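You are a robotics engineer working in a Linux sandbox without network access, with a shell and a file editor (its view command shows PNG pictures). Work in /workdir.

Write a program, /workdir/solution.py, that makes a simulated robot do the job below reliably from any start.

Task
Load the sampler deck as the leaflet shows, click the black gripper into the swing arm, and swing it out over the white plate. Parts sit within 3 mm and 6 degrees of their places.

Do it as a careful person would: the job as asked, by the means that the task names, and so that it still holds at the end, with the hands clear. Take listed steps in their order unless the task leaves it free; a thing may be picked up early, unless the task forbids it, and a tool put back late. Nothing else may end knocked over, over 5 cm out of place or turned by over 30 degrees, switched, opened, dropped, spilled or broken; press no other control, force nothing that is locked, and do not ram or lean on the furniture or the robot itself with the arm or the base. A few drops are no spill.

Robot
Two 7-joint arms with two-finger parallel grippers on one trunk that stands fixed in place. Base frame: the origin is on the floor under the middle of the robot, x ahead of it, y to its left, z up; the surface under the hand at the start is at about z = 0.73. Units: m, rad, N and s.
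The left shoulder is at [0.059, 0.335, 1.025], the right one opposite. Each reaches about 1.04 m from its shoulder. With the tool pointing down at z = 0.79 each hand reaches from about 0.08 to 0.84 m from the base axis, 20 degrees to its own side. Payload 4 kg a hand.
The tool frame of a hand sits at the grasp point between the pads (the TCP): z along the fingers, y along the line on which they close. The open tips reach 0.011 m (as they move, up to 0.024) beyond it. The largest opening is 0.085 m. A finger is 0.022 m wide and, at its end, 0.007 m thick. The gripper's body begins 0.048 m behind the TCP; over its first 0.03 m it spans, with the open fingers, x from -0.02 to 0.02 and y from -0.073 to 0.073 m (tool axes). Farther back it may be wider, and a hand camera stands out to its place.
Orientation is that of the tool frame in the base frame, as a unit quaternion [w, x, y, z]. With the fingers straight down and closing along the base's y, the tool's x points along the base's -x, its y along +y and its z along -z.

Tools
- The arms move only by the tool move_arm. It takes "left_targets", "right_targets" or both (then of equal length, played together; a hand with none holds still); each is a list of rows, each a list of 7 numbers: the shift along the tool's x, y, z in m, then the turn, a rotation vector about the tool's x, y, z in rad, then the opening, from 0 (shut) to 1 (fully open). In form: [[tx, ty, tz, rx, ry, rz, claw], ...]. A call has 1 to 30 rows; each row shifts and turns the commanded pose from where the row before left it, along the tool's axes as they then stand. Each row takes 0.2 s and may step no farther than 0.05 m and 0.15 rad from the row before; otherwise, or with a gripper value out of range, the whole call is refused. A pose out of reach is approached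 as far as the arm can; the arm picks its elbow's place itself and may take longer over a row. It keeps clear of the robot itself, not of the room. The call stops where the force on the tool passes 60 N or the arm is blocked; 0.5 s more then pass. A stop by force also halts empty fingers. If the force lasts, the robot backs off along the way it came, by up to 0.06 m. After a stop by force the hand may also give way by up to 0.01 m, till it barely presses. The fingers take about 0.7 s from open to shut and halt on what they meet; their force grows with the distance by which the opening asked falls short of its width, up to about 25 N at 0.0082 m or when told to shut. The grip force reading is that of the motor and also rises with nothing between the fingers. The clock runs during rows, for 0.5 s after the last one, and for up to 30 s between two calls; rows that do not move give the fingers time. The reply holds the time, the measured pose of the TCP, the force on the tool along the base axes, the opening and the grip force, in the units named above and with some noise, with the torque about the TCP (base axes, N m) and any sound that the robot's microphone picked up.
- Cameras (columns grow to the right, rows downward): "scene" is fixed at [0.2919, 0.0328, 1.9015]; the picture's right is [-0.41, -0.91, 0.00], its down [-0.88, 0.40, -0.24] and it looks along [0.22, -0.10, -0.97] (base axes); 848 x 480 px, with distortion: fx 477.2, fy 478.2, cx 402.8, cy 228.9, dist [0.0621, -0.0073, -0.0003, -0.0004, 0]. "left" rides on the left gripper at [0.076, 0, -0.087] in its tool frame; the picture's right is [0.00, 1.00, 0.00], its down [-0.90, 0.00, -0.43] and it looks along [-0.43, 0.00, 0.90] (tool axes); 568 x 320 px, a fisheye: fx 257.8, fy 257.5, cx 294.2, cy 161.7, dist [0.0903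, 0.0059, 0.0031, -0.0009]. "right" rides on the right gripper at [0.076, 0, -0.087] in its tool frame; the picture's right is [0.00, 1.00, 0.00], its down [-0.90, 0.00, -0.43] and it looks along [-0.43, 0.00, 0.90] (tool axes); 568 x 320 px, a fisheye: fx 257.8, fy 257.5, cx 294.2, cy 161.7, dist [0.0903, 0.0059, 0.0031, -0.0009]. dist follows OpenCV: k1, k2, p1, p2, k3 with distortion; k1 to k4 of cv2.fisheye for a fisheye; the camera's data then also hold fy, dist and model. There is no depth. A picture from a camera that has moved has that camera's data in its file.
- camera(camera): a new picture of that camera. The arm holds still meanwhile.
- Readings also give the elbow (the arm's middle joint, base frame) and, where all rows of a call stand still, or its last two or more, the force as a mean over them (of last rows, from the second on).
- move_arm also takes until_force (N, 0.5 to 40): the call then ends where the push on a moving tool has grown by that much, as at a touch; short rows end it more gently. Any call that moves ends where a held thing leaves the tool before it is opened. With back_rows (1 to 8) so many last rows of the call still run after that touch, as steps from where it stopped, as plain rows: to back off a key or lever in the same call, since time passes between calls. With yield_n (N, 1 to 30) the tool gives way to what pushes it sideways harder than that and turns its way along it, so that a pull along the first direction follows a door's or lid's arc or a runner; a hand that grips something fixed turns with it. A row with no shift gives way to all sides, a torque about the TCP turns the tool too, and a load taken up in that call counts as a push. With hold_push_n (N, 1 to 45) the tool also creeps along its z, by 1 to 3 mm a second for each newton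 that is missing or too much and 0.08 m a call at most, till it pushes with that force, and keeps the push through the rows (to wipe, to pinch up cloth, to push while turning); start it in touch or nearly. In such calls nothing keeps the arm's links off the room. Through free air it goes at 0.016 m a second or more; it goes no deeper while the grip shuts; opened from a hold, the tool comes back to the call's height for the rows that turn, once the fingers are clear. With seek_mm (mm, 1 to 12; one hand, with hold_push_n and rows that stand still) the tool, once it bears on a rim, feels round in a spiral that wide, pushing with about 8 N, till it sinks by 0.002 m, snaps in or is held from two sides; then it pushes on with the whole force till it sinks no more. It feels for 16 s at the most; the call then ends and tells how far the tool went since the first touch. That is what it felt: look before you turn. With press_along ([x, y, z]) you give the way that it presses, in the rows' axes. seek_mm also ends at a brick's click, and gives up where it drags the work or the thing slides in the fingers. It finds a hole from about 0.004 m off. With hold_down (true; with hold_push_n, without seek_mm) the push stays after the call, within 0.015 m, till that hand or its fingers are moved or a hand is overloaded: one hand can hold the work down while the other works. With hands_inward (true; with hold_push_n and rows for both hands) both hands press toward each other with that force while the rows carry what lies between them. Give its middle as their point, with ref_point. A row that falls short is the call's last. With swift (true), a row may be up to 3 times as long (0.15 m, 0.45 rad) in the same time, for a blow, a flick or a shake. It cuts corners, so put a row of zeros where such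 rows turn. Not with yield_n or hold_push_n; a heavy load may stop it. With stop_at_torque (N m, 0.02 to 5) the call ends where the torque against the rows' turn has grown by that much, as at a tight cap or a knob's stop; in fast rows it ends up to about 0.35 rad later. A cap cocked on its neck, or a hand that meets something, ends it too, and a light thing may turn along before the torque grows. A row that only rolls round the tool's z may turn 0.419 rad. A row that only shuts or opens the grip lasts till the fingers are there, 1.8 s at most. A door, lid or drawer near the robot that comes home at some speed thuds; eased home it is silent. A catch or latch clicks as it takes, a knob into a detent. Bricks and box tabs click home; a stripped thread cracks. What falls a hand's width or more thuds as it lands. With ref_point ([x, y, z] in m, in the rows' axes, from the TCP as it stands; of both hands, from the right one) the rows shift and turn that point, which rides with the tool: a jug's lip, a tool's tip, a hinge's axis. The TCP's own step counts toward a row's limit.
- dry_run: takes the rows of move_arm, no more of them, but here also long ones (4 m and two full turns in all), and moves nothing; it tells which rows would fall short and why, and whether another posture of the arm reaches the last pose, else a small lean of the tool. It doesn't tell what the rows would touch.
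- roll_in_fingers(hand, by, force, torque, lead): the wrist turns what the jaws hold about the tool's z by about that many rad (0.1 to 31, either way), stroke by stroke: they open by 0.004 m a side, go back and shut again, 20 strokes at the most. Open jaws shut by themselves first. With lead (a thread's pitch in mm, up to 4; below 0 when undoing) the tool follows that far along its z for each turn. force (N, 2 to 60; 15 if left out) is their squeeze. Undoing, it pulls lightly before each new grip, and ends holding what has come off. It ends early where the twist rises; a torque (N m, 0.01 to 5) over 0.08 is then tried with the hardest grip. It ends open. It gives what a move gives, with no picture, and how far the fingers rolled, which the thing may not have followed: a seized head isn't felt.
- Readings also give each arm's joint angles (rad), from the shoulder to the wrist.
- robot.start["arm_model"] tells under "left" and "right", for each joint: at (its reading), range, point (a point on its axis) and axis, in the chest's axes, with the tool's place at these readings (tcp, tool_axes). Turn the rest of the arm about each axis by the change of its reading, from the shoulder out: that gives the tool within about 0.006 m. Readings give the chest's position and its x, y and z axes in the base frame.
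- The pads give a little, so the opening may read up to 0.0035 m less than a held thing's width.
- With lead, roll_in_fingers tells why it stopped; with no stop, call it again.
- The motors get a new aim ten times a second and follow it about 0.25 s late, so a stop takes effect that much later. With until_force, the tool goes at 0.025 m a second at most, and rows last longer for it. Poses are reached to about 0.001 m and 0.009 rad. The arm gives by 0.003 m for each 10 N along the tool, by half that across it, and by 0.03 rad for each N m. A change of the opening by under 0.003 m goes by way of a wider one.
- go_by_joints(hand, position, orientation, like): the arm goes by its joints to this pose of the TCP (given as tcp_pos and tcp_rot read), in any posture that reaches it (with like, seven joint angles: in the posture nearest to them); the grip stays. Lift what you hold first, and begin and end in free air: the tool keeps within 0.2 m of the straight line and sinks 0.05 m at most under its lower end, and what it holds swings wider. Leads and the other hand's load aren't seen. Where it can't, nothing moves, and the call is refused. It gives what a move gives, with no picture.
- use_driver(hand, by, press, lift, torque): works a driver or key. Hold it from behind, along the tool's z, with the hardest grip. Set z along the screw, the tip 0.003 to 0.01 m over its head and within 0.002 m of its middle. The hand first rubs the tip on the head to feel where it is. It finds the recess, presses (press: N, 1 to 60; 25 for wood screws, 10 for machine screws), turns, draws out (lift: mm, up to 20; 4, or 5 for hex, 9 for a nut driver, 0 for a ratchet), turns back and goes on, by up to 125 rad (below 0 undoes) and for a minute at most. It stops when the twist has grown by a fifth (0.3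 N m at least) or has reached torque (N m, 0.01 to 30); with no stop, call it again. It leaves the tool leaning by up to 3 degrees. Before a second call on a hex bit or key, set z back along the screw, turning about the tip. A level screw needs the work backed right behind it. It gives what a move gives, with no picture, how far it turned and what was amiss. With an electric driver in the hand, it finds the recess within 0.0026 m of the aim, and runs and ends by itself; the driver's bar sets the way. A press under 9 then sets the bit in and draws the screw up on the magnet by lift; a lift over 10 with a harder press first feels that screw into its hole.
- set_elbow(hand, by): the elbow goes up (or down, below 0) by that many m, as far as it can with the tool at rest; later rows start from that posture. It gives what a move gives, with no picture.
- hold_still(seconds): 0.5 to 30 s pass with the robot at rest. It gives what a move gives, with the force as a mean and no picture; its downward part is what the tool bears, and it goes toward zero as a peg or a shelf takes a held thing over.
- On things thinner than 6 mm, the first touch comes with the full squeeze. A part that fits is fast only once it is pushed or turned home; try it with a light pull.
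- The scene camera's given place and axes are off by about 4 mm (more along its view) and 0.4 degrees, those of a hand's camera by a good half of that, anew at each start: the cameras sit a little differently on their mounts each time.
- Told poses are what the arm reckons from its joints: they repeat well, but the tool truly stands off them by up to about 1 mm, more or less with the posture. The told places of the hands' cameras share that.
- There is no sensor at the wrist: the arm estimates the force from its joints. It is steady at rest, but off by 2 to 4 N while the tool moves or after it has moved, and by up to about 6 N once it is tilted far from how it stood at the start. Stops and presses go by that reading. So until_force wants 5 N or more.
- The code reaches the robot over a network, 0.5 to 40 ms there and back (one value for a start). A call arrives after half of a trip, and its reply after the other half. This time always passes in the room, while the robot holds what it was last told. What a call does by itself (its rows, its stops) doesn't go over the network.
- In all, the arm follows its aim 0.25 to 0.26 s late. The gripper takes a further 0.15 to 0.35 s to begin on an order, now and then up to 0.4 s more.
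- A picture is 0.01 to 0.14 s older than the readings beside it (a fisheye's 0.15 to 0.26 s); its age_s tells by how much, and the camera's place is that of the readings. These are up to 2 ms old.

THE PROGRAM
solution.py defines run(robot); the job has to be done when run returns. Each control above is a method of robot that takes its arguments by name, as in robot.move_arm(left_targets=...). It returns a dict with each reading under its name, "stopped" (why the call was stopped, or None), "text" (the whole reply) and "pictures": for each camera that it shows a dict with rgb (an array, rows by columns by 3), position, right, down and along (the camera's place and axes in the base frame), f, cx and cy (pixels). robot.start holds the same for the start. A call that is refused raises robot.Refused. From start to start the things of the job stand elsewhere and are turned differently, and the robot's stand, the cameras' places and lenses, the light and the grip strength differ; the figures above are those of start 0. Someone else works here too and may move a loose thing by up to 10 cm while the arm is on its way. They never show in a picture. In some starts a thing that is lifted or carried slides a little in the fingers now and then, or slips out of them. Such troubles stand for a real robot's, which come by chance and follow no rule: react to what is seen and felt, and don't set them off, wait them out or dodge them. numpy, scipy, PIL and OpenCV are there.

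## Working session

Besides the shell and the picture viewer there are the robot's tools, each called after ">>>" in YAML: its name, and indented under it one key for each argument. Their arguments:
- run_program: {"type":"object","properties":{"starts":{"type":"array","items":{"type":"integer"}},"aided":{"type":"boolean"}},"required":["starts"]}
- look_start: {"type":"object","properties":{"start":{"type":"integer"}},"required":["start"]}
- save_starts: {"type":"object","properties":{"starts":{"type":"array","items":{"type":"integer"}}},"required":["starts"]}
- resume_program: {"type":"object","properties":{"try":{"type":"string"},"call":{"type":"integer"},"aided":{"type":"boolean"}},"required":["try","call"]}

Start 0 reads:
time_s: 0.0
left_tcp_pos: [0.4848, 0.2458, 1.0728]
left_tcp_rot: [0.0, 0.0, 1.0, 0.0]
left_wrist_force: [0.0, 0.0, 0.0]
left_moment: [0.0, 0.0, 0.0]
left_opening: 0.0853
left_grip_force: 0.1
left_joint angles: [-0.096, 0.325, -0.412, 1.41, 0.129, 1.433, 2.827]
left_elbow: [0.19, 0.349, 1.425]
right_tcp_pos: [0.4989, -0.2155, 1.0477]
right_tcp_rot: [0.0, 0.0, 1.0, 0.0]
right_wrist_force: [0.0, 0.0, 0.0]
right_moment: [0.0, 0.0, 0.0]
right_opening: 0.0853
right_grip_force: 0.2
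right_joint angles: [-0.333, 0.518, -0.976, 1.395, 0.426, 1.449, 2.512]
right_elbow: [0.25, -0.4052, 1.3931]
chest position: [0.0001, 0.0001, 1.0248]
chest axes: [[1.0, 0.0, 0.0], [0.0, 1.0, 0.0], [0.0, 0.0, 1.0]]
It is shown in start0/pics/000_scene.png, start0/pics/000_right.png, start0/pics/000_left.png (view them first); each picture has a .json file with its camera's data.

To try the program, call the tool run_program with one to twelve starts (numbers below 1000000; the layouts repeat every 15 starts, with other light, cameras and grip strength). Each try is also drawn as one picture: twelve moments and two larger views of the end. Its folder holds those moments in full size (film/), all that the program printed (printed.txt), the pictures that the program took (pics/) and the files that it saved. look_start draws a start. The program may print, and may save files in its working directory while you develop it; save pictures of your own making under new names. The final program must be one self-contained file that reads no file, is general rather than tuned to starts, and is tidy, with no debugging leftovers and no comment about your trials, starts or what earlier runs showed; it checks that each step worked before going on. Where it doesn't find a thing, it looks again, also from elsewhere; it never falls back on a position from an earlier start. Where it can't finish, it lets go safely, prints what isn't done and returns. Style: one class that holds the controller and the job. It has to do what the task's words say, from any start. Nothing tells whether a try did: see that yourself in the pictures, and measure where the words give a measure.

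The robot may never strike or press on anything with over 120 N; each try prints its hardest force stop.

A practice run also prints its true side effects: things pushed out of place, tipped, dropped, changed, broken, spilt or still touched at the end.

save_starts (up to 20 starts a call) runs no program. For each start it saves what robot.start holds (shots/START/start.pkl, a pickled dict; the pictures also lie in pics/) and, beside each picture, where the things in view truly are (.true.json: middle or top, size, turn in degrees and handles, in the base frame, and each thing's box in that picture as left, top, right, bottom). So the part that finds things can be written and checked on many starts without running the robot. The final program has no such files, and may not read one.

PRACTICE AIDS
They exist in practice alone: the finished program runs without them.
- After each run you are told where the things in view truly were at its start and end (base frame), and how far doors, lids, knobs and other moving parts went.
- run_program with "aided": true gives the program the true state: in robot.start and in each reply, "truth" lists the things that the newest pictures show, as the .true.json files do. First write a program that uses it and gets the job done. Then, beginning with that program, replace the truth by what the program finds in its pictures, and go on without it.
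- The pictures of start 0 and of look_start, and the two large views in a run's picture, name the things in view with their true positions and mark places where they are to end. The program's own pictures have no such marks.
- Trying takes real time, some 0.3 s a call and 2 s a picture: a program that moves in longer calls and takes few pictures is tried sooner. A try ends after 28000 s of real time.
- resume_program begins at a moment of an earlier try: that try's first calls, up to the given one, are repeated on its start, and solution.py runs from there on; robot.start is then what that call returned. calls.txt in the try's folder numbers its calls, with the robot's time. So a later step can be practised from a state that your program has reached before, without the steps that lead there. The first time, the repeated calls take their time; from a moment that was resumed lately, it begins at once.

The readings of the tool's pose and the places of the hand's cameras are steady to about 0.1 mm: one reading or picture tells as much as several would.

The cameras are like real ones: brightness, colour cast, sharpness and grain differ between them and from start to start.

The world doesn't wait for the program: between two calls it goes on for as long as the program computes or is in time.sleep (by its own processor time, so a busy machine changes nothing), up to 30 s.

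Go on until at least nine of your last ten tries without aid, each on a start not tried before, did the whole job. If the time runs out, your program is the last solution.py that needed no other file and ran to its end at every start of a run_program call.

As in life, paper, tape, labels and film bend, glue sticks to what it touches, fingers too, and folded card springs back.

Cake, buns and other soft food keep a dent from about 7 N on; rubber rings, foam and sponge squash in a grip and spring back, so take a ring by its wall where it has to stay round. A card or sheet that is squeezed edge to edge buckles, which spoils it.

```bash
cd /workdir; ls -laR . | head -50; cat start0/pics/*.json; nproc; free -g; python3 -c "import cv2, scipy, numpy; print(cv2.__version__, scipy.__version__, numpy.__version__)"
```

```text
.:
total 16
drwxr-xr-x  4 agent agent 4096 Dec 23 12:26 .
drwxr-xr-x 22 root  root  4096 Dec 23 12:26 ..
drwxr-xr-x  2 agent agent 4096 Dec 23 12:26 pics
drwxr-xr-x  3 agent agent 4096 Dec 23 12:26 start0

./pics:
total 8
drwxr-xr-x 2 agent agent 4096 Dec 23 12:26 .
drwxr-xr-x 4 agent agent 4096 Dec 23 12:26 ..

./start0:
total 12
drwxr-xr-x 3 agent agent 4096 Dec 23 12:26 .
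drwxr-xr-x 4 agent agent 4096 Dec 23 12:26 ..
drwxr-xr-x 2 agent agent 4096 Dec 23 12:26 pics

./start0/pics:
total 1148
drwxr-xr-x 2 agent agent   4096 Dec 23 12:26 .
drwxr-xr-x 3 agent agent   4096 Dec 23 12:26 ..
-rw-r--r-- 1 agent agent    270 Jan  1  1970 000_left.json
-rw-r--r-- 1 agent agent 327885 Jan  1  1970 000_left.png
-rw-r--r-- 1 agent agent    270 Jan  1  1970 000_right.json
-rw-r--r-- 1 agent agent 260635 Jan  1  1970 000_right.png
-rw-r--r-- 1 agent agent    277 Jan  1  1970 000_scene.json
-rw-r--r-- 1 agent agent 557815 Jan  1  1970 000_scene.png
{"position": [0.4088, 0.2455, 1.1594], "right": [0.0008, 1.0, -0.0015], "down": [0.9027, -0.0, 0.4302], "along": [0.4302, -0.0016, -0.9027], "f": 257.8, "cx": 294.2, "cy": 161.7, "fy": 257.5, "dist": [0.0903, 0.0059, 0.0031, -0.0009], "model": "fisheye", "age_s": 0.206}{"position": [0.4232, -0.2157, 1.134], "right": [-0.0, 1.0, -0.0009], "down": [0.9029, 0.0004, 0.4297], "along": [0.4297, -0.0008, -0.9029], "f": 257.8, "cx": 294.2, "cy": 161.7, "fy": 257.5, "dist": [0.0903, 0.0059, 0.0031, -0.0009], "model": "fisheye", "age_s": 0.245}{"position": [0.2919, 0.0328, 1.9015], "right": [-0.4138, -0.9103, 0.0], "down": [-0.8831, 0.4015, -0.2429], "along": [0.2211, -0.1005, -0.97], "f": 477.2, "cx": 402.8, "cy": 228.9, "fy": 478.2, "dist": [0.0621, -0.0073, -0.0003, -0.0004, 0], "model": "radial", "age_s": 0.045}2
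               total        used        free      shared  buff/cache   available
Mem:               3           0           3           0           0           3
Swap:              0           0           0
4.12.0 1.16.1 2.3.5
```

View /workdir/start0/pics/000_scene.png

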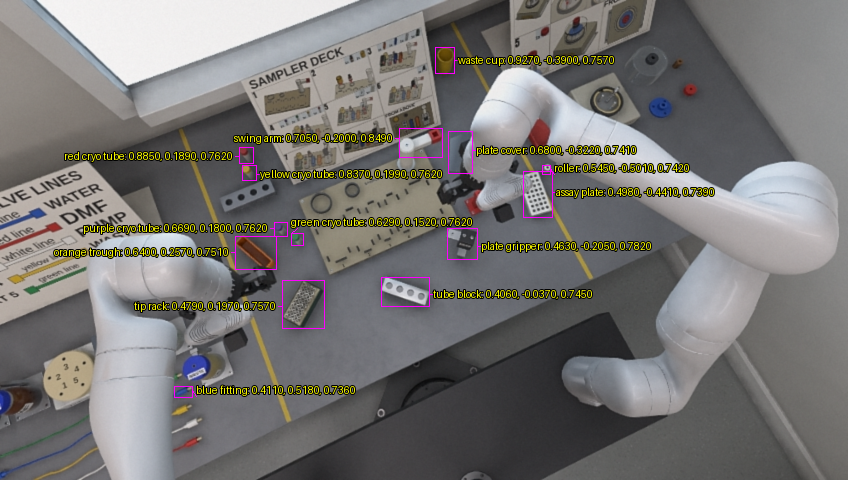

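View /workdir/start0/pics/000_right.png

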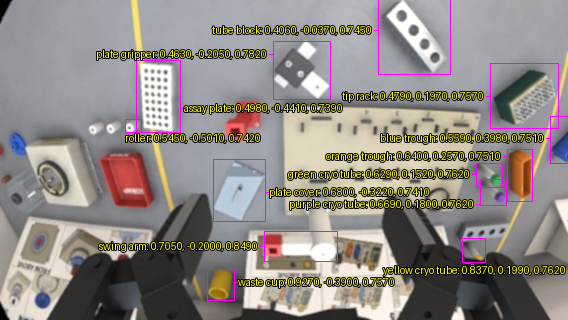

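View /workdir/start0/pics/000_left.png

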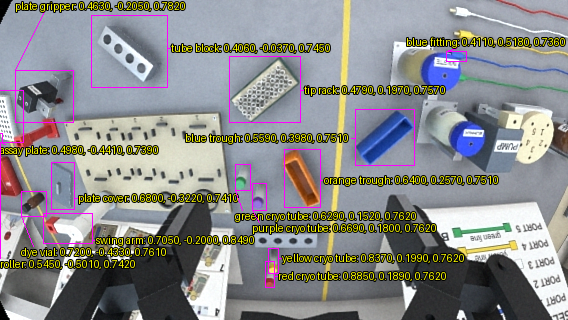

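>>> save_starts:
  starts: [0,1,2,3,4,5,6,7,8,9,10,11,12,13,14]

```text
shots/0: start.pkl, pics/000_scene.true.json, pics/000_right.true.json, pics/000_left.true.json
shots/1: start.pkl, pics/000_scene.true.json, pics/000_right.true.json, pics/000_left.true.json
shots/2: start.pkl, pics/000_scene.true.json, pics/000_right.true.json, pics/000_left.true.json
shots/3: start.pkl, pics/000_scene.true.json, pics/000_right.true.json, pics/000_left.true.json
shots/4: start.pkl, pics/000_scene.true.json, pics/000_right.true.json, pics/000_left.true.json
shots/5: start.pkl, pics/000_scene.true.json, pics/000_right.true.json, pics/000_left.true.json
shots/6: start.pkl, pics/000_scene.true.json, pics/000_right.true.json, pics/000_left.true.json
shots/7: start.pkl, pics/000_scene.true.json, pics/000_right.true.json, pics/000_left.true.json
shots/8: start.pkl, pics/000_scene.true.json, pics/000_right.true.json, pics/000_left.true.json
shots/9: start.pkl, pics/000_scene.true.json, pics/000_right.true.json, pics/000_left.true.json
shots/10: start.pkl, pics/000_scene.true.json, pics/000_right.true.json, pics/000_left.true.json
shots/11: start.pkl, pics/000_scene.true.json, pics/000_right.true.json, pics/000_left.true.json
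shots/12: start.pkl, pics/000_scene.true.json, pics/000_right.true.json, pics/000_left.true.json
shots/13: start.pkl, pics/000_scene.true.json, pics/000_right.true.json, pics/000_left.true.json
shots/14: start.pkl, pics/000_scene.true.json, pics/000_right.true.json, pics/000_left.true.json
```

>>> look_start:
  start: 1

```text
time_s: 0.0
left_tcp_pos: [0.4637, 0.2835, 1.0444]
left_tcp_rot: [0.0, -0.001, 1.0, 0.0]
left_wrist_force: [0.0, 0.0, 0.0]
left_moment: [0.0, 0.0, 0.0]
left_opening: 0.0851
left_grip_force: 0.1
left_joint angles: [-0.707, 0.564, -1.342, 1.553, 0.552, 1.464, 2.478]
left_elbow: [0.22, 0.4801, 1.3839]
right_tcp_pos: [0.4512, -0.0873, 1.0481]
right_tcp_rot: [0.0, -0.001, 1.0, 0.001]
right_wrist_force: [0.0, 0.0, 0.0]
right_moment: [0.0, 0.0, 0.0]
right_opening: 0.0851
right_grip_force: 0.1
right_joint angles: [0.283, 0.401, -0.41, 1.384, 0.159, 1.389, 2.45]
right_elbow: [0.2168, -0.291, 1.413]
chest position: [-0.0001, -0.0, 1.025]
chest axes: [[1.0, 0.0004, 0.0], [-0.0004, 1.0, 0.0], [0.0, 0.0, 1.0]]
pictures: runs/002_start1/pics/000_scene.png, runs/002_start1/pics/000_right.png, runs/002_start1/pics/000_left.png
```

```bash
cd /workdir; ls shots/0/pics; cat shots/0/pics/000_scene.true.json; echo; cat shots/0/pics/000_right.true.json; python3 -c "
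import pickle
d=pickle.load(open('shots/0/start.pkl','rb'))
for k,v in d.items():
    if k!='pictures': print(k, v)
for k,v in d['pictures'].items(): print(k,{a:(b if a!='rgb' else b.shape) for a,b in v.items()})
"
```

```text
000_left.json
000_left.png
000_left.true.json
000_right.json
000_right.png
000_right.true.json
000_scene.json
000_scene.png
000_scene.true.json
{"time_s": 0.0, "things": [{"name": "tip rack", "centre": [0.479, 0.197, 0.757], "size": [0.05, 0.1, 0.055], "yaw": 39.0, "tilt": 0, "foot_top_z": [0.73, 0.785], "box": [282, 280, 324, 328]}, {"name": "tube block", "centre": [0.406, -0.037, 0.745], "size": [0.034, 0.112, 0.03], "yaw": -43.0, "tilt": 0, "foot_top_z": [0.73, 0.76], "box": [381, 277, 429, 306]}, {"name": "blue trough", "centre": [0.559, 0.398, 0.751], "size": [0.028, 0.1, 0.042], "yaw": -135.0, "tilt": 0, "foot_top_z": [0.73, 0.772]}, {"name": "orange trough", "centre": [0.64, 0.257, 0.751], "size": [0.028, 0.1, 0.042], "yaw": -64.0, "tilt": 0, "foot_top_z": [0.73, 0.772], "box": [235, 236, 276, 269]}, {"name": "assay plate", "centre": [0.498, -0.441, 0.739], "size": [0.054, 0.108, 0.018], "yaw": -98.0, "tilt": 0, "foot_top_z": [0.73, 0.748], "box": [523, 171, 552, 217]}, {"name": "plate cover", "centre": [0.68, -0.322, 0.741], "size": [0.059, 0.113, 0.022], "yaw": -118.0, "tilt": 0, "foot_top_z": [0.73, 0.752], "box": [448, 131, 472, 173]}, {"name": "dye vial", "centre": [0.72, -0.433, 0.761], "size": [0.028, 0.028, 0.062], "yaw": 23.0, "tilt": 0, "foot_top_z": [0.73, 0.792]}, {"name": "waste cup", "centre": [0.927, -0.39, 0.757], "size": [0.044, 0.044, 0.055], "yaw": 35.0, "tilt": 0, "foot_top_z": [0.73, 0.785], "box": [435, 47, 454, 73]}, {"name": "red cryo tube", "centre": [0.885, 0.189, 0.762], "size": [0.018, 0.018, 0.065], "yaw": 45.0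, "tilt": 0, "foot_top_z": [0.73, 0.795], "box": [239, 147, 253, 163]}, {"name": "yellow cryo tube", "centre": [0.837, 0.199, 0.762], "size": [0.018, 0.018, 0.065], "yaw": 163.0, "tilt": 0, "foot_top_z": [0.73, 0.795], "box": [242, 165, 256, 180]}, {"name": "green cryo tube", "centre": [0.629, 0.152, 0.762], "size": [0.018, 0.018, 0.065], "yaw": -175.0, "tilt": 0, "foot_top_z": [0.73, 0.795], "box": [291, 233, 303, 245]}, {"name": "purple cryo tube", "centre": [0.669, 0.18, 0.762], "size": [0.018, 0.018, 0.065], "yaw": 117.0, "tilt": 0, "foot_top_z": [0.73, 0.795], "box": [274, 222, 287, 236]}, {"name": "plate gripper", "centre": [0.463, -0.205, 0.782], "size": [0.064, 0.07, 0.104], "yaw": 50.0, "tilt": 0, "foot_top_z": [0.73, 0.834], "box": [447, 228, 477, 259]}, {"name": "swing arm", "centre": [0.705, -0.2, 0.849], "handles": [[0.705, -0.217, 0.848]], "moves": "turns", "axis": [0.0, 0.0, -1.0], "pivot": [0.705, -0.175, 0.86], "now": 0.0, "shut_open": [0.0, 90.0], "box": [399, 128, 442, 157]}, {"name": "roller", "centre": [0.545, -0.501, 0.742], "size": [0.016, 0.016, 0.024], "yaw": -90.0, "tilt": 0, "foot_top_z": [0.73, 0.754], "box": [542, 165, 550, 174]}, {"name": "blue fitting", "centre": [0.411, 0.518, 0.736], "size": [0.014, 0.014, 0.04], "yaw": 0.0, "tilt": 90, "foot_top_z": [0.727, 0.745], "box": [174, 386, 192, 397]}]}
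{"time_s": 0.0, "things": [{"name": "tip rack", "centre": [0.479, 0.197, 0.757], "size": [0.05, 0.1, 0.055], "yaw": 39.0, "tilt": 0, "foot_top_z": [0.73, 0.785], "box": [490, 63, 558, 128]}, {"name": "tube block", "centre": [0.406, -0.037, 0.745], "size": [0.034, 0.112, 0.03], "yaw": -43.0, "tilt": 0, "foot_top_z": [0.73, 0.76], "box": [378, -3, 450, 74]}, {"name": "blue trough", "centre": [0.559, 0.398, 0.751], "size": [0.028, 0.1, 0.042], "yaw": -135.0, "tilt": 0, "foot_top_z": [0.73, 0.772], "box": [550, 116, 596, 163]}, {"name": "orange trough", "centre": [0.64, 0.257, 0.751], "size": [0.028, 0.1, 0.042], "yaw": -64.0, "tilt": 0, "foot_top_z": [0.73, 0.772], "box": [507, 149, 532, 201]}, {"name": "assay plate", "centre": [0.498, -0.441, 0.739], "size": [0.054, 0.108, 0.018], "yaw": -98.0, "tilt": 0, "foot_top_z": [0.73, 0.748], "box": [136, 60, 180, 132]}, {"name": "plate cover", "centre": [0.68, -0.322, 0.741], "size": [0.059, 0.113, 0.022], "yaw": -118.0, "tilt": 0, "foot_top_z": [0.73, 0.752], "box": [213, 159, 265, 221]}, {"name": "dye vial", "centre": [0.72, -0.433, 0.761], "size": [0.028, 0.028, 0.062], "yaw": 23.0, "tilt": 0, "foot_top_z": [0.73, 0.792]}, {"name": "waste cup", "centre": [0.927, -0.39, 0.757], "size": [0.044, 0.044, 0.055], "yaw": 35.0, "tilt": 0, "foot_top_z": [0.73, 0.785], "box": [207, 269, 234, 300]}, {"name": "red cryo tube", "centre": [0.885, 0.189, 0.762], "size": [0.018, 0.018, 0.065], "yaw": 45.0, "tilt": 0, "foot_top_z": [0.73, 0.795]}, {"name": "yellow cryo tube", "centre": [0.837, 0.199, 0.762], "size": [0.018, 0.018, 0.065], "yaw": 163.0, "tilt": 0, "foot_top_z": [0.73, 0.795], "box": [462, 238, 485, 262]}, {"name": "green cryo tube", "centre": [0.629, 0.152, 0.762], "size": [0.018, 0.018, 0.065], "yaw": -175.0, "tilt": 0, "foot_top_z":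 [0.73, 0.795], "box": [476, 163, 502, 187]}, {"name": "purple cryo tube", "centre": [0.669, 0.18, 0.762], "size": [0.018, 0.018, 0.065], "yaw": 117.0, "tilt": 0, "foot_top_z": [0.73, 0.795], "box": [480, 179, 506, 205]}, {"name": "plate gripper", "centre": [0.463, -0.205, 0.782], "size": [0.064, 0.07, 0.104], "yaw": 50.0, "tilt": 0, "foot_top_z": [0.73, 0.834], "box": [273, 41, 330, 99]}, {"name": "swing arm", "centre": [0.705, -0.2, 0.849], "handles": [[0.705, -0.217, 0.848]], "moves": "turns", "axis": [0.0, 0.0, -1.0], "pivot": [0.705, -0.175, 0.86], "now": 0.0, "shut_open": [0.0, 90.0], "box": [264, 231, 337, 261]}, {"name": "roller", "centre": [0.545, -0.501, 0.742], "size": [0.016, 0.016, 0.024], "yaw": -90.0, "tilt": 0, "foot_top_z": [0.73, 0.754], "box": [125, 119, 141, 132]}, {"name": "blue fitting", "centre": [0.411, 0.518, 0.736], "size": [0.014, 0.014, 0.04], "yaw": 0.0, "tilt": 90, "foot_top_z": [0.727, 0.745]}]}stopped None
text time_s: 0.0
left_tcp_pos: [0.4848, 0.2458, 1.0728]
left_tcp_rot: [0.0, 0.0, 1.0, 0.0]
left_wrist_force: [0.0, 0.0, 0.0]
left_moment: [0.0, 0.0, 0.0]
left_opening: 0.0853
left_grip_force: 0.1
left_joint angles: [-0.096, 0.325, -0.412, 1.41, 0.129, 1.433, 2.827]
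left_elbow: [0.19, 0.349, 1.425]
right_tcp_pos: [0.4989, -0.2155, 1.0477]
right_tcp_rot: [0.0, 0.0, 1.0, 0.0]
right_wrist_force: [0.0, 0.0, 0.0]
right_moment: [0.0, 0.0, 0.0]
right_opening: 0.0853
right_grip_force: 0.2
right_joint angles: [-0.333, 0.518, -0.976, 1.395, 0.426, 1.449, 2.512]
right_elbow: [0.25, -0.4052, 1.3931]
chest position: [0.0001, 0.0001, 1.0248]
chest axes: [[1.0, 0.0, 0.0], [0.0, 1.0, 0.0], [0.0, 0.0, 1.0]]
time_s 0.0
left_tcp_pos [0.4848, 0.2458, 1.0728]
left_tcp_rot [0.0, 0.0, 1.0, 0.0]
left_wrist_force [0.0, 0.0, 0.0]
left_moment [0.0, 0.0, 0.0]
left_opening 0.0853
left_grip_force 0.1
left_joint angles [-0.096, 0.325, -0.412, 1.41, 0.129, 1.433, 2.827]
left_elbow [0.19, 0.349, 1.425]
right_tcp_pos [0.4989, -0.2155, 1.0477]
right_tcp_rot [0.0, 0.0, 1.0, 0.0]
right_wrist_force [0.0, 0.0, 0.0]
right_moment [0.0, 0.0, 0.0]
right_opening 0.0853
right_grip_force 0.2
right_joint angles [-0.333, 0.518, -0.976, 1.395, 0.426, 1.449, 2.512]
right_elbow [0.25, -0.4052, 1.3931]
chest position [0.0001, 0.0001, 1.0248]
chest axes [[1.0, 0.0, 0.0], [0.0, 1.0, 0.0], [0.0, 0.0, 1.0]]
arm_model {'left': {'at': [-0.09669, 0.32376, -0.41277, 1.4111, 0.12898, 1.43257, 2.82743], 'range': [[-3.05433, 3.05433], [-2.19911, 2.19911], [-3.05433, 3.05433], [0.03491, 2.53073], [-3.05433, 3.05433], [-2.04204, 2.04204], [-3.05433, 3.05433]], 'point': [[0.06, 0.33, -0.1284], [0.0595, 0.3353, 0.0], [0.1255, 0.3482, 0.1994], [0.1903, 0.3486, 0.3997], [0.3848, 0.2787, 0.372], [0.4845, 0.246, 0.3575], [0.4845, 0.2458, 0.19]], 'axis': [[0.0, 0.0, -1.0], [-0.0966, 0.9953, 0.0], [0.3167, 0.0307, 0.948], [0.29, 0.9485, -0.1276], [0.942, -0.3064, -0.137], [0.3093, 0.951, -0.0002], [0.0006, -0.0004, -1.0]], 'slides': [False, False, False, False, False, False, False], 'tcp': [0.4846, 0.2457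, 0.048], 'tool_axes': [[-1.0, 0.0004, -0.0006], [0.0004, 1.0, -0.0004], [0.0006, -0.0004, -1.0]]}, 'right': {'at': [-0.33388, 0.51801, -0.97512, 1.39522, 0.42586, 1.44827, 2.51223], 'range': [[-3.05433, 3.05433], [-2.19911, 2.19911], [-3.05433, 3.05433], [0.03491, 2.53073], [-3.05433, 3.05433], [-2.04204, 2.04204], [-3.05433, 3.05433]], 'point': [[0.06, -0.33, -0.1284], [0.0582, -0.3351, 0.0], [0.1546, -0.3752, 0.1828], [0.2499, -0.4045, 0.3682], [0.4139, -0.2778, 0.3454], [0.4988, -0.2158, 0.3325], [0.4988, -0.2156, 0.165]], 'axis': [[0.0, 0.0, 1.0], [0.3278, 0.9448, 0.0], [-0.4679, 0.1623, -0.8688], [-0.4955, 0.7658, 0.4099], [-0.8023, -0.5843, 0.1218], [-0.5887, 0.8083, -0.0001], [-0.0003, -0.0002, 1.0]], 'slides': [False, False, False, False, False, False, False], 'tcp': [0.4988, -0.2156, 0.023], 'tool_axes': [[-1.0, -0.0001, -0.0003], [-0.0001, 1.0, 0.0002], [0.0003, 0.0002, -1.0]]}}
scene {'position': array([0.2919, 0.0328, 1.9015]), 'right': array([-0.4138, -0.9103,  0.    ]), 'down': array([-0.8831,  0.4015, -0.2429]), 'along': array([ 0.2211, -0.1005, -0.97  ]), 'f': 477.2, 'cx': 402.8, 'cy': 228.9, 'fy': 478.2, 'dist': array([ 0.0621, -0.0073, -0.0003, -0.0004,  0.    ]), 'model': 'radial', 'age_s': 0.045, 'rgb': (480, 848, 3)}
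right {'position': array([ 0.4232, -0.2157,  1.134 ]), 'right': array([-0.e+00,  1.e+00, -9.e-04]), 'down': array([9.029e-01, 4.000e-04, 4.297e-01]), 'along': array([ 4.297e-01, -8.000e-04, -9.029e-01]), 'f': 257.8, 'cx': 294.2, 'cy': 161.7, 'fy': 257.5, 'dist': array([ 0.0903,  0.0059,  0.0031, -0.0009]), 'model': 'fisheye', 'age_s': 0.245, 'rgb': (320, 568, 3)}
left {'position': array([0.4088, 0.2455, 1.1594]), 'right': array([ 8.0e-04,  1.0e+00, -1.5e-03]), 'down': array([ 0.9027, -0.    ,  0.4302]), 'along': array([ 0.4302, -0.0016, -0.9027]), 'f': 257.8, 'cx': 294.2, 'cy': 161.7, 'fy': 257.5, 'dist': array([ 0.0903,  0.0059,  0.0031, -0.0009]), 'model': 'fisheye', 'age_s': 0.206, 'rgb': (320, 568, 3)}
```

View /workdir/runs/002_start1/pics/000_scene.png

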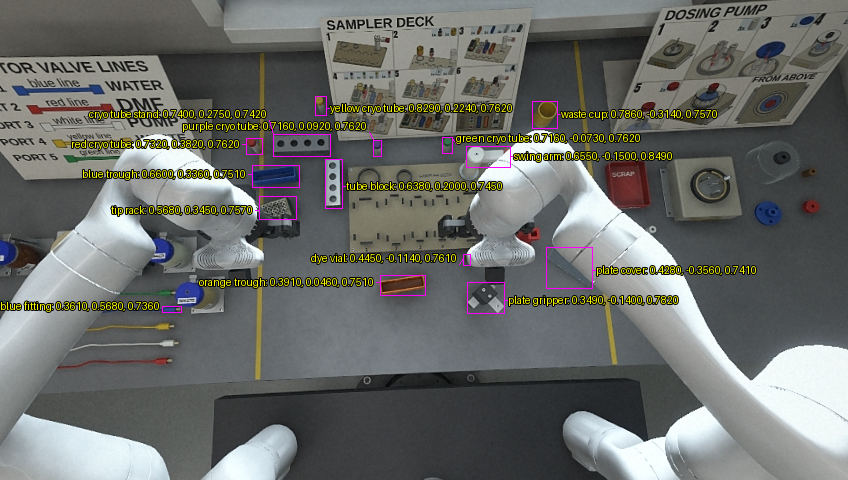

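```bash
cd /workdir; mkdir -p v; python3 -c "
import cv2
for s in [0,1]:
    im=cv2.imread(f'shots/{s}/pics/000_scene.png')
    cv2.imwrite(f'v/s{s}.png',cv2.resize(im[0:340,200:660],None,fx=3.5,fy=3.5,interpolation=cv2.INTER_CUBIC))
"
python3 - <<'E'
import json
for s in range(15):
    d={}
    for c in ['scene','left','right']:
        for t in json.load(open(f'/workdir/shots/{s}/pics/000_{c}.true.json'))['things']:
            d[t['name']]=t
    print(s, '; '.join(f"{n}:{t['centre'][0]:.2f},{t['centre'][1]:.2f},{t.get('yaw','')}" for n,t in d.items()))
E
```

```text
0 tip rack:0.48,0.20,39.0; tube block:0.41,-0.04,-43.0; blue trough:0.56,0.40,-135.0; orange trough:0.64,0.26,-64.0; assay plate:0.50,-0.44,-98.0; plate cover:0.68,-0.32,-118.0; dye vial:0.72,-0.43,23.0; waste cup:0.93,-0.39,35.0; red cryo tube:0.89,0.19,45.0; yellow cryo tube:0.84,0.20,163.0; green cryo tube:0.63,0.15,-175.0; purple cryo tube:0.67,0.18,117.0; plate gripper:0.46,-0.20,50.0; swing arm:0.70,-0.20,; roller:0.55,-0.50,-90.0; blue fitting:0.41,0.52,0.0
1 tip rack:0.57,0.34,-164.0; tube block:0.64,0.20,90.0; blue trough:0.66,0.34,-174.0; orange trough:0.39,0.05,6.0; assay plate:0.67,-0.29,-89.0; plate cover:0.43,-0.36,142.0; dye vial:0.45,-0.11,0.0; waste cup:0.79,-0.31,-100.0; red cryo tube:0.73,0.38,159.0; yellow cryo tube:0.83,0.22,-14.0; green cryo tube:0.72,-0.07,163.0; purple cryo tube:0.72,0.09,-14.0; plate gripper:0.35,-0.14,-140.0; swing arm:0.66,-0.15,; cryo tube stand:0.74,0.28,-90.0; blue fitting:0.36,0.57,0.0
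2 tip rack:0.37,-0.03,-58.0; tube block:0.45,0.28,-14.0; blue trough:0.62,0.20,94.0; orange trough:0.36,0.11,99.0; assay plate:0.57,-0.40,-155.0; plate cover:0.72,-0.37,117.0; dye vial:0.60,-0.27,-124.0; waste cup:0.88,-0.36,-150.0; red cryo tube:0.62,0.26,-170.0; yellow cryo tube:0.67,0.29,115.0; green cryo tube:0.80,0.35,-89.0; purple cryo tube:0.45,0.15,66.0; plate gripper:0.47,-0.24,-142.0; swing arm:0.66,-0.20,
3 tip rack:0.59,0.28,85.0; tube block:0.65,0.16,85.0; blue trough:0.43,0.20,178.0; orange trough:0.70,0.28,-148.0; assay plate:0.63,-0.30,-106.0; plate cover:0.82,-0.36,-64.0; dye vial:0.65,-0.42,-13.0; waste cup:0.84,-0.46,95.0; red cryo tube:0.46,0.34,52.0; yellow cryo tube:0.93,0.17,-180.0; green cryo tube:0.43,0.09,50.0; purple cryo tube:0.51,0.32,100.0; plate gripper:0.43,-0.05,-101.0; swing arm:0.70,-0.20,; cryo tube stand:0.79,0.23,-90.0; roller:0.55,-0.50,-90.0
4 tip rack:0.59,0.40,5.0; tube block:0.44,0.05,104.0; blue trough:0.76,0.14,-171.0; orange trough:0.45,0.26,-169.0; assay plate:0.72,-0.37,-148.0; plate cover:0.67,-0.26,-85.0; dye vial:0.60,-0.33,6.0; waste cup:0.83,-0.30,79.0; red cryo tube:0.64,0.21,-97.0; yellow cryo tube:0.72,0.39,88.0; green cryo tube:0.67,0.33,-142.0; purple cryo tube:0.88,0.23,-64.0; plate gripper:0.49,-0.35,-146.0; swing arm:0.70,-0.15,; cryo tube stand:0.79,0.28,-90.0; roller:0.55,-0.45,-90.0
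5 tip rack:0.33,0.20,-30.0; tube block:0.56,0.39,80.0; blue trough:0.65,0.54,-68.0; orange trough:0.67,0.38,-32.0; assay plate:0.85,-0.17,113.0; plate cover:0.55,-0.15,-70.0; dye vial:0.80,-0.27,116.0; waste cup:0.67,-0.07,-152.0; red cryo tube:0.80,0.44,164.0; yellow cryo tube:0.71,0.25,-15.0; green cryo tube:0.72,0.08,169.0; purple cryo tube:0.79,0.57,-152.0; plate gripper:0.35,0.09,137.0; swing arm:0.66,0.00,; cryo tube stand:0.74,0.42,-90.0; deck leaflet:0.86,0.12,-94.0
6 tip rack:0.40,0.00,79.0; tube block:0.41,0.23,6.0; blue trough:0.43,0.09,121.0; orange trough:0.63,0.26,-83.0; assay plate:0.65,-0.39,-109.0; plate cover:0.65,-0.24,-85.0; dye vial:0.65,-0.31,12.0; waste cup:0.80,-0.40,176.0; red cryo tube:0.72,0.34,-141.0; yellow cryo tube:0.53,0.28,-15.0; green cryo tube:0.87,0.15,20.0; purple cryo tube:0.67,0.17,116.0; plate gripper:0.40,-0.19,55.0; swing arm:0.70,-0.15,; roller:0.55,-0.45,-90.0
7 tip rack:0.46,0.33,-176.0; tube block:0.43,0.16,-11.0; blue trough:0.61,0.30,-99.0; orange trough:0.62,0.40,117.0; assay plate:0.35,-0.29,-45.0; plate cover:0.63,-0.24,-85.0; dye vial:0.68,-0.41,-31.0; waste cup:0.60,-0.40,96.0; red cryo tube:0.71,0.13,-174.0; yellow cryo tube:0.65,0.21,-110.0; green cryo tube:0.50,0.21,-125.0; purple cryo tube:0.60,0.23,42.0; plate gripper:0.78,-0.32,-151.0; swing arm:0.66,-0.15,; cryo tube stand:0.74,0.28,-90.0; roller:0.49,-0.45,-90.0
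8 tip rack:0.72,0.38,-101.0; tube block:0.46,0.17,-7.0; blue trough:0.39,0.01,-113.0; orange trough:0.53,0.30,147.0; assay plate:0.55,-0.40,-119.0; plate cover:0.62,-0.29,-79.0; dye vial:0.70,-0.38,149.0; waste cup:0.87,-0.34,152.0; red cryo tube:0.32,0.22,-137.0; yellow cryo tube:0.71,-0.08,-178.0; green cryo tube:0.88,0.23,98.0; purple cryo tube:0.65,0.15,7.0; plate gripper:0.39,-0.17,36.0; swing arm:0.66,-0.20,; deck leaflet:0.84,-0.07,-90.0; roller:0.49,-0.50,-90.0
9 tip rack:0.37,0.12,-71.0; tube block:0.62,0.37,177.0; blue trough:0.45,0.30,19.0; orange trough:0.79,0.46,138.0; assay plate:0.58,-0.29,-74.0; plate cover:0.65,-0.20,-85.0; dye vial:0.37,-0.30,27.0; waste cup:0.82,-0.26,-82.0; red cryo tube:0.70,0.14,127.0; yellow cryo tube:0.53,0.28,143.0; green cryo tube:0.86,0.29,169.0; purple cryo tube:0.63,0.23,41.0; plate gripper:0.38,-0.12,-73.0; swing arm:0.66,-0.10,; cryo tube stand:0.74,0.33,-90.0; roller:0.49,-0.40,-90.0
10 tip rack:0.50,0.18,40.0; tube block:0.41,-0.03,-2.0; blue trough:0.75,0.26,89.0; orange trough:0.60,0.10,-178.0; assay plate:0.75,-0.49,-105.0; plate cover:0.90,-0.47,10.0; dye vial:0.52,-0.49,-151.0; waste cup:0.69,-0.39,-14.0; red cryo tube:0.48,-0.06,-52.0; yellow cryo tube:0.96,0.16,-171.0; green cryo tube:0.72,0.20,-75.0; purple cryo tube:0.76,0.15,122.0; plate gripper:0.47,-0.14,105.0; swing arm:0.76,-0.30,; blue fitting:0.46,0.42,0.0; white fitting:0.39,0.42,0.0
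11 tip rack:0.62,0.19,-41.0; tube block:0.49,0.15,-87.0; blue trough:0.29,-0.05,1.0; orange trough:0.55,0.32,-99.0; assay plate:0.39,-0.17,-6.0; plate cover:0.57,-0.37,-96.0; dye vial:0.87,-0.45,-68.0; waste cup:0.75,-0.53,160.0; red cryo tube:0.81,0.17,152.0; yellow cryo tube:0.71,-0.10,-106.0; green cryo tube:0.81,0.25,-3.0; purple cryo tube:0.71,-0.05,-123.0; plate gripper:0.65,-0.46,-94.0; swing arm:0.66,-0.25,
12 tip rack:0.37,0.15,28.0; tube block:0.36,-0.05,38.0; blue trough:0.56,0.06,-93.0; orange trough:0.54,0.22,-108.0; assay plate:0.39,-0.26,110.0; plate cover:0.64,-0.41,-97.0; dye vial:0.73,-0.29,32.0; waste cup:0.76,-0.52,32.0; red cryo tube:0.65,0.22,-179.0; yellow cryo tube:0.72,0.27,141.0; green cryo tube:0.46,0.11,174.0; purple cryo tube:0.68,0.08,138.0; plate gripper:0.60,-0.52,-139.0; swing arm:0.66,-0.30,; roller:0.49,-0.60,-90.0
13 tip rack:0.42,0.27,-141.0; tube block:0.37,-0.08,-36.0; blue trough:0.39,0.14,125.0; orange trough:0.74,0.36,57.0; assay plate:0.39,-0.34,100.0; plate cover:0.57,-0.39,-107.0; dye vial:0.55,-0.29,-40.0; waste cup:0.83,-0.38,-91.0; red cryo tube:0.59,0.24,149.0; yellow cryo tube:0.55,0.28,96.0; green cryo tube:0.55,0.17,162.0; purple cryo tube:0.86,0.22,-124.0; plate gripper:0.46,-0.21,49.0; swing arm:0.66,-0.20,
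14 tip rack:0.54,0.12,95.0; tube block:0.37,0.01,-169.0; blue trough:0.63,0.29,-122.0; orange trough:0.36,0.23,74.0; assay plate:0.53,-0.50,-137.0; plate cover:0.59,-0.39,-86.0; dye vial:0.72,-0.31,160.0; waste cup:0.71,-0.50,-168.0; red cryo tube:0.30,0.03,140.0; yellow cryo tube:0.63,0.15,3.0; green cryo tube:0.52,0.22,167.0; purple cryo tube:0.44,-0.06,-172.0; plate gripper:0.38,-0.15,109.0; swing arm:0.66,-0.30,; cryo tube stand:0.74,0.12,-90.0; green fitting:0.40,0.43,0.0
```

View /workdir/v/s0.png

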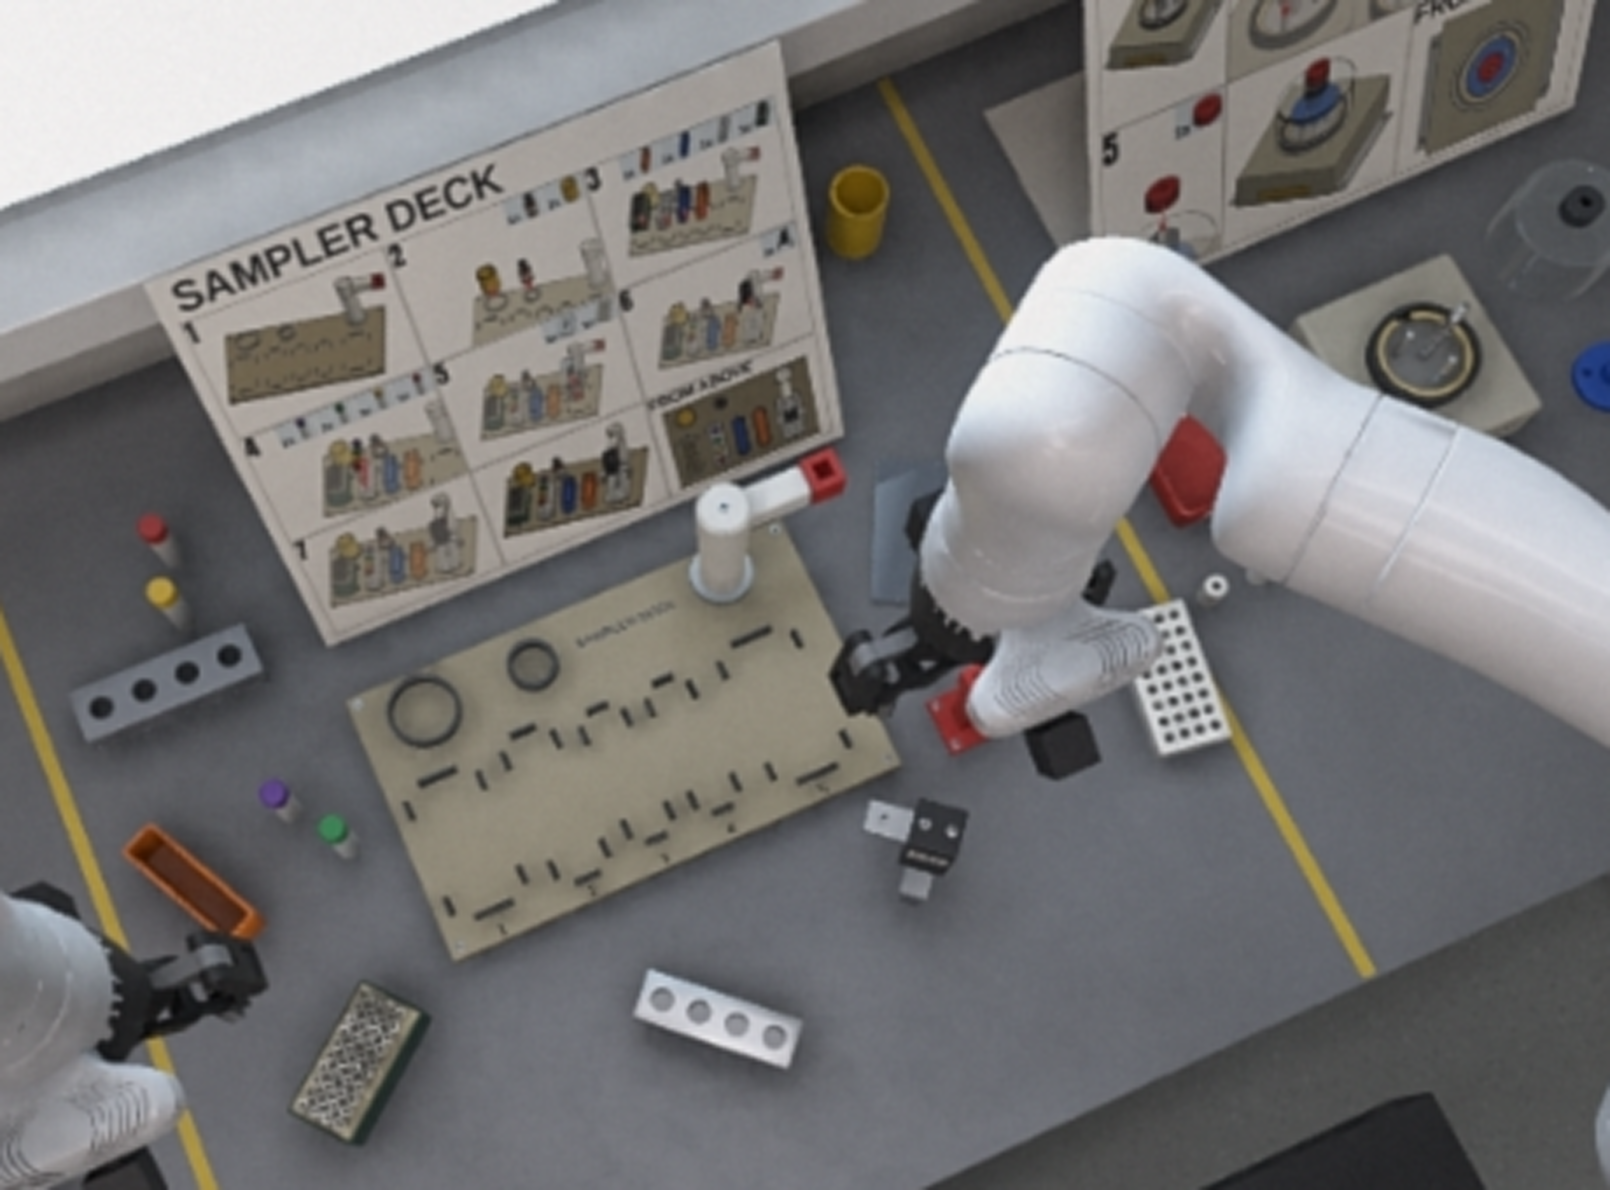

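```bash
cd /workdir; python3 - <<'E'
import json
seen=set()
for s in range(15):
    for c in ['scene','left','right']:
        for t in json.load(open(f'/workdir/shots/{s}/pics/000_{c}.true.json'))['things']:
            if t['name'] not in seen or t['name'] in('deck leaflet','swing arm') and c=='scene':
                seen.add(t['name']); print(s,t)
E
python3 -c "
import cv2,numpy as np
ims=[cv2.imread(f'shots/{s}/pics/000_scene.png') for s in range(2,8)]
cv2.imwrite('v/m1.png',np.vstack([np.hstack(ims[i:i+2]) for i in range(0,6,2)]))
ims=[cv2.imread(f'shots/{s}/pics/000_scene.png') for s in range(8,15)]+[cv2.imread('shots/1/pics/000_scene.png')]
cv2.imwrite('v/m2.png',np.vstack([np.hstack(ims[i:i+2]) for i in range(0,8,2)]))
"
```

```text
0 {'name': 'tip rack', 'centre': [0.479, 0.197, 0.757], 'size': [0.05, 0.1, 0.055], 'yaw': 39.0, 'tilt': 0, 'foot_top_z': [0.73, 0.785], 'box': [282, 280, 324, 328]}
0 {'name': 'tube block', 'centre': [0.406, -0.037, 0.745], 'size': [0.034, 0.112, 0.03], 'yaw': -43.0, 'tilt': 0, 'foot_top_z': [0.73, 0.76], 'box': [381, 277, 429, 306]}
0 {'name': 'blue trough', 'centre': [0.559, 0.398, 0.751], 'size': [0.028, 0.1, 0.042], 'yaw': -135.0, 'tilt': 0, 'foot_top_z': [0.73, 0.772]}
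0 {'name': 'orange trough', 'centre': [0.64, 0.257, 0.751], 'size': [0.028, 0.1, 0.042], 'yaw': -64.0, 'tilt': 0, 'foot_top_z': [0.73, 0.772], 'box': [235, 236, 276, 269]}
0 {'name': 'assay plate', 'centre': [0.498, -0.441, 0.739], 'size': [0.054, 0.108, 0.018], 'yaw': -98.0, 'tilt': 0, 'foot_top_z': [0.73, 0.748], 'box': [523, 171, 552, 217]}
0 {'name': 'plate cover', 'centre': [0.68, -0.322, 0.741], 'size': [0.059, 0.113, 0.022], 'yaw': -118.0, 'tilt': 0, 'foot_top_z': [0.73, 0.752], 'box': [448, 131, 472, 173]}
0 {'name': 'dye vial', 'centre': [0.72, -0.433, 0.761], 'size': [0.028, 0.028, 0.062], 'yaw': 23.0, 'tilt': 0, 'foot_top_z': [0.73, 0.792]}
0 {'name': 'waste cup', 'centre': [0.927, -0.39, 0.757], 'size': [0.044, 0.044, 0.055], 'yaw': 35.0, 'tilt': 0, 'foot_top_z': [0.73, 0.785], 'box': [435, 47, 454, 73]}
0 {'name': 'red cryo tube', 'centre': [0.885, 0.189, 0.762], 'size': [0.018, 0.018, 0.065], 'yaw': 45.0, 'tilt': 0, 'foot_top_z': [0.73, 0.795], 'box': [239, 147, 253, 163]}
0 {'name': 'yellow cryo tube', 'centre': [0.837, 0.199, 0.762], 'size': [0.018, 0.018, 0.065], 'yaw': 163.0, 'tilt': 0, 'foot_top_z': [0.73, 0.795], 'box': [242, 165, 256, 180]}
0 {'name': 'green cryo tube', 'centre': [0.629, 0.152, 0.762], 'size': [0.018, 0.018, 0.065], 'yaw': -175.0, 'tilt': 0, 'foot_top_z': [0.73, 0.795], 'box': [291, 233, 303, 245]}
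0 {'name': 'purple cryo tube', 'centre': [0.669, 0.18, 0.762], 'size': [0.018, 0.018, 0.065], 'yaw': 117.0, 'tilt': 0, 'foot_top_z': [0.73, 0.795], 'box': [274, 222, 287, 236]}
0 {'name': 'plate gripper', 'centre': [0.463, -0.205, 0.782], 'size': [0.064, 0.07, 0.104], 'yaw': 50.0, 'tilt': 0, 'foot_top_z': [0.73, 0.834], 'box': [447, 228, 477, 259]}
0 {'name': 'swing arm', 'centre': [0.705, -0.2, 0.849], 'handles': [[0.705, -0.217, 0.848]], 'moves': 'turns', 'axis': [0.0, 0.0, -1.0], 'pivot': [0.705, -0.175, 0.86], 'now': 0.0, 'shut_open': [0.0, 90.0], 'box': [399, 128, 442, 157]}
0 {'name': 'roller', 'centre': [0.545, -0.501, 0.742], 'size': [0.016, 0.016, 0.024], 'yaw': -90.0, 'tilt': 0, 'foot_top_z': [0.73, 0.754], 'box': [542, 165, 550, 174]}
0 {'name': 'blue fitting', 'centre': [0.411, 0.518, 0.736], 'size': [0.014, 0.014, 0.04], 'yaw': 0.0, 'tilt': 90, 'foot_top_z': [0.727, 0.745], 'box': [174, 386, 192, 397]}
1 {'name': 'swing arm', 'centre': [0.655, -0.15, 0.849], 'handles': [[0.655, -0.167, 0.848]], 'moves': 'turns', 'axis': [0.0, 0.0, -1.0], 'pivot': [0.655, -0.125, 0.86], 'now': 0.0, 'shut_open': [0.0, 90.0], 'box': [466, 146, 510, 167]}
1 {'name': 'cryo tube stand', 'centre': [0.74, 0.275, 0.742], 'size': [0.132, 0.04, 0.024], 'yaw': -90.0, 'tilt': 0, 'foot_top_z': [0.73, 0.754], 'box': [273, 134, 330, 156]}
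2 {'name': 'swing arm', 'centre': [0.655, -0.2, 0.849], 'handles': [[0.655, -0.217, 0.848]], 'moves': 'turns', 'axis': [0.0, 0.0, -1.0], 'pivot': [0.655, -0.175, 0.86], 'now': 0.0, 'shut_open': [0.0, 90.0], 'box': [451, 122, 497, 154]}
3 {'name': 'swing arm', 'centre': [0.705, -0.2, 0.849], 'handles': [[0.705, -0.217, 0.848]], 'moves': 'turns', 'axis': [0.0, 0.0, -1.0], 'pivot': [0.705, -0.175, 0.86], 'now': 0.0, 'shut_open': [0.0, 90.0], 'box': [441, 238, 484, 295]}
4 {'name': 'swing arm', 'centre': [0.705, -0.15, 0.849], 'handles': [[0.705, -0.167, 0.848]], 'moves': 'turns', 'axis': [0.0, 0.0, -1.0], 'pivot': [0.705, -0.125, 0.86], 'now': 0.0, 'shut_open': [0.0, 90.0], 'box': [404, 152, 414, 163]}
5 {'name': 'swing arm', 'centre': [0.655, 0.0, 0.849], 'handles': [[0.655, -0.017, 0.848]], 'moves': 'turns', 'axis': [0.0, 0.0, -1.0], 'pivot': [0.655, 0.025, 0.86], 'now': 0.0, 'shut_open': [0.0, 90.0], 'box': [436, 174, 486, 212]}
5 {'name': 'deck leaflet', 'centre': [0.858, 0.115, 0.863], 'size': [0.42, 0.193, 0.265], 'yaw': -94.0, 'tilt': 0, 'foot_top_z': [0.73, 0.995], 'box': [337, -24, 570, 193]}
6 {'name': 'swing arm', 'centre': [0.705, -0.15, 0.849], 'handles': [[0.705, -0.167, 0.848]], 'moves': 'turns', 'axis': [0.0, 0.0, -1.0], 'pivot': [0.705, -0.125, 0.86], 'now': 0.0, 'shut_open': [0.0, 90.0], 'box': [452, 110, 505, 133]}
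7 {'name': 'swing arm', 'centre': [0.655, -0.15, 0.849], 'handles': [[0.655, -0.167, 0.848]], 'moves': 'turns', 'axis': [0.0, 0.0, -1.0], 'pivot': [0.655, -0.125, 0.86], 'now': 0.0, 'shut_open': [0.0, 90.0], 'box': [465, 163, 492, 183]}
8 {'name': 'swing arm', 'centre': [0.655, -0.2, 0.849], 'handles': [[0.655, -0.217, 0.848]], 'moves': 'turns', 'axis': [0.0, 0.0, -1.0], 'pivot': [0.655, -0.175, 0.86], 'now': 0.0, 'shut_open': [0.0, 90.0], 'box': [419, 138, 449, 174]}
8 {'name': 'deck leaflet', 'centre': [0.844, -0.068, 0.863], 'size': [0.42, 0.193, 0.265], 'yaw': -90.0, 'tilt': 0, 'foot_top_z': [0.73, 0.995], 'box': [220, 55, 409, 289]}
9 {'name': 'swing arm', 'centre': [0.655, -0.1, 0.849], 'handles': [[0.655, -0.117, 0.848]], 'moves': 'turns', 'axis': [0.0, 0.0, -1.0], 'pivot': [0.655, -0.075, 0.86], 'now': 0.0, 'shut_open': [0.0, 90.0], 'box': [415, 118, 462, 149]}
10 {'name': 'swing arm', 'centre': [0.755, -0.3, 0.849], 'handles': [[0.755, -0.317, 0.848]], 'moves': 'turns', 'axis': [0.0, 0.0, -1.0], 'pivot': [0.755, -0.275, 0.86], 'now': 0.0, 'shut_open': [0.0, 90.0], 'box': [443, 166, 490, 185]}
10 {'name': 'white fitting', 'centre': [0.387, 0.418, 0.736], 'size': [0.014, 0.014, 0.04], 'yaw': 0.0, 'tilt': 90, 'foot_top_z': [0.727, 0.745], 'box': [147, 345, 165, 352]}
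11 {'name': 'swing arm', 'centre': [0.655, -0.25, 0.849], 'handles': [[0.655, -0.267, 0.848]], 'moves': 'turns', 'axis': [0.0, 0.0, -1.0], 'pivot': [0.655, -0.225, 0.86], 'now': 0.0, 'shut_open': [0.0, 90.0], 'box': [492, 226, 556, 276]}
12 {'name': 'swing arm', 'centre': [0.655, -0.3, 0.849], 'handles': [[0.655, -0.317, 0.848]], 'moves': 'turns', 'axis': [0.0, 0.0, -1.0], 'pivot': [0.655, -0.275, 0.86], 'now': 0.0, 'shut_open': [0.0, 90.0], 'box': [517, 128, 570, 151]}
13 {'name': 'swing arm', 'centre': [0.655, -0.2, 0.849], 'handles': [[0.655, -0.217, 0.848]], 'moves': 'turns', 'axis': [0.0, 0.0, -1.0], 'pivot': [0.655, -0.175, 0.86], 'now': 0.0, 'shut_open': [0.0, 90.0], 'box': [488, 236, 538, 273]}
14 {'name': 'swing arm', 'centre': [0.655, -0.3, 0.849], 'handles': [[0.655, -0.317, 0.848]], 'moves': 'turns', 'axis': [0.0, 0.0, -1.0], 'pivot': [0.655, -0.275, 0.86], 'now': 0.0, 'shut_open': [0.0, 90.0], 'box': [551, 237, 573, 261]}
14 {'name': 'green fitting', 'centre': [0.398, 0.43, 0.736], 'size': [0.014, 0.014, 0.04], 'yaw': 0.0, 'tilt': 90, 'foot_top_z': [0.727, 0.745], 'box': [207, 185, 221, 194]}
```

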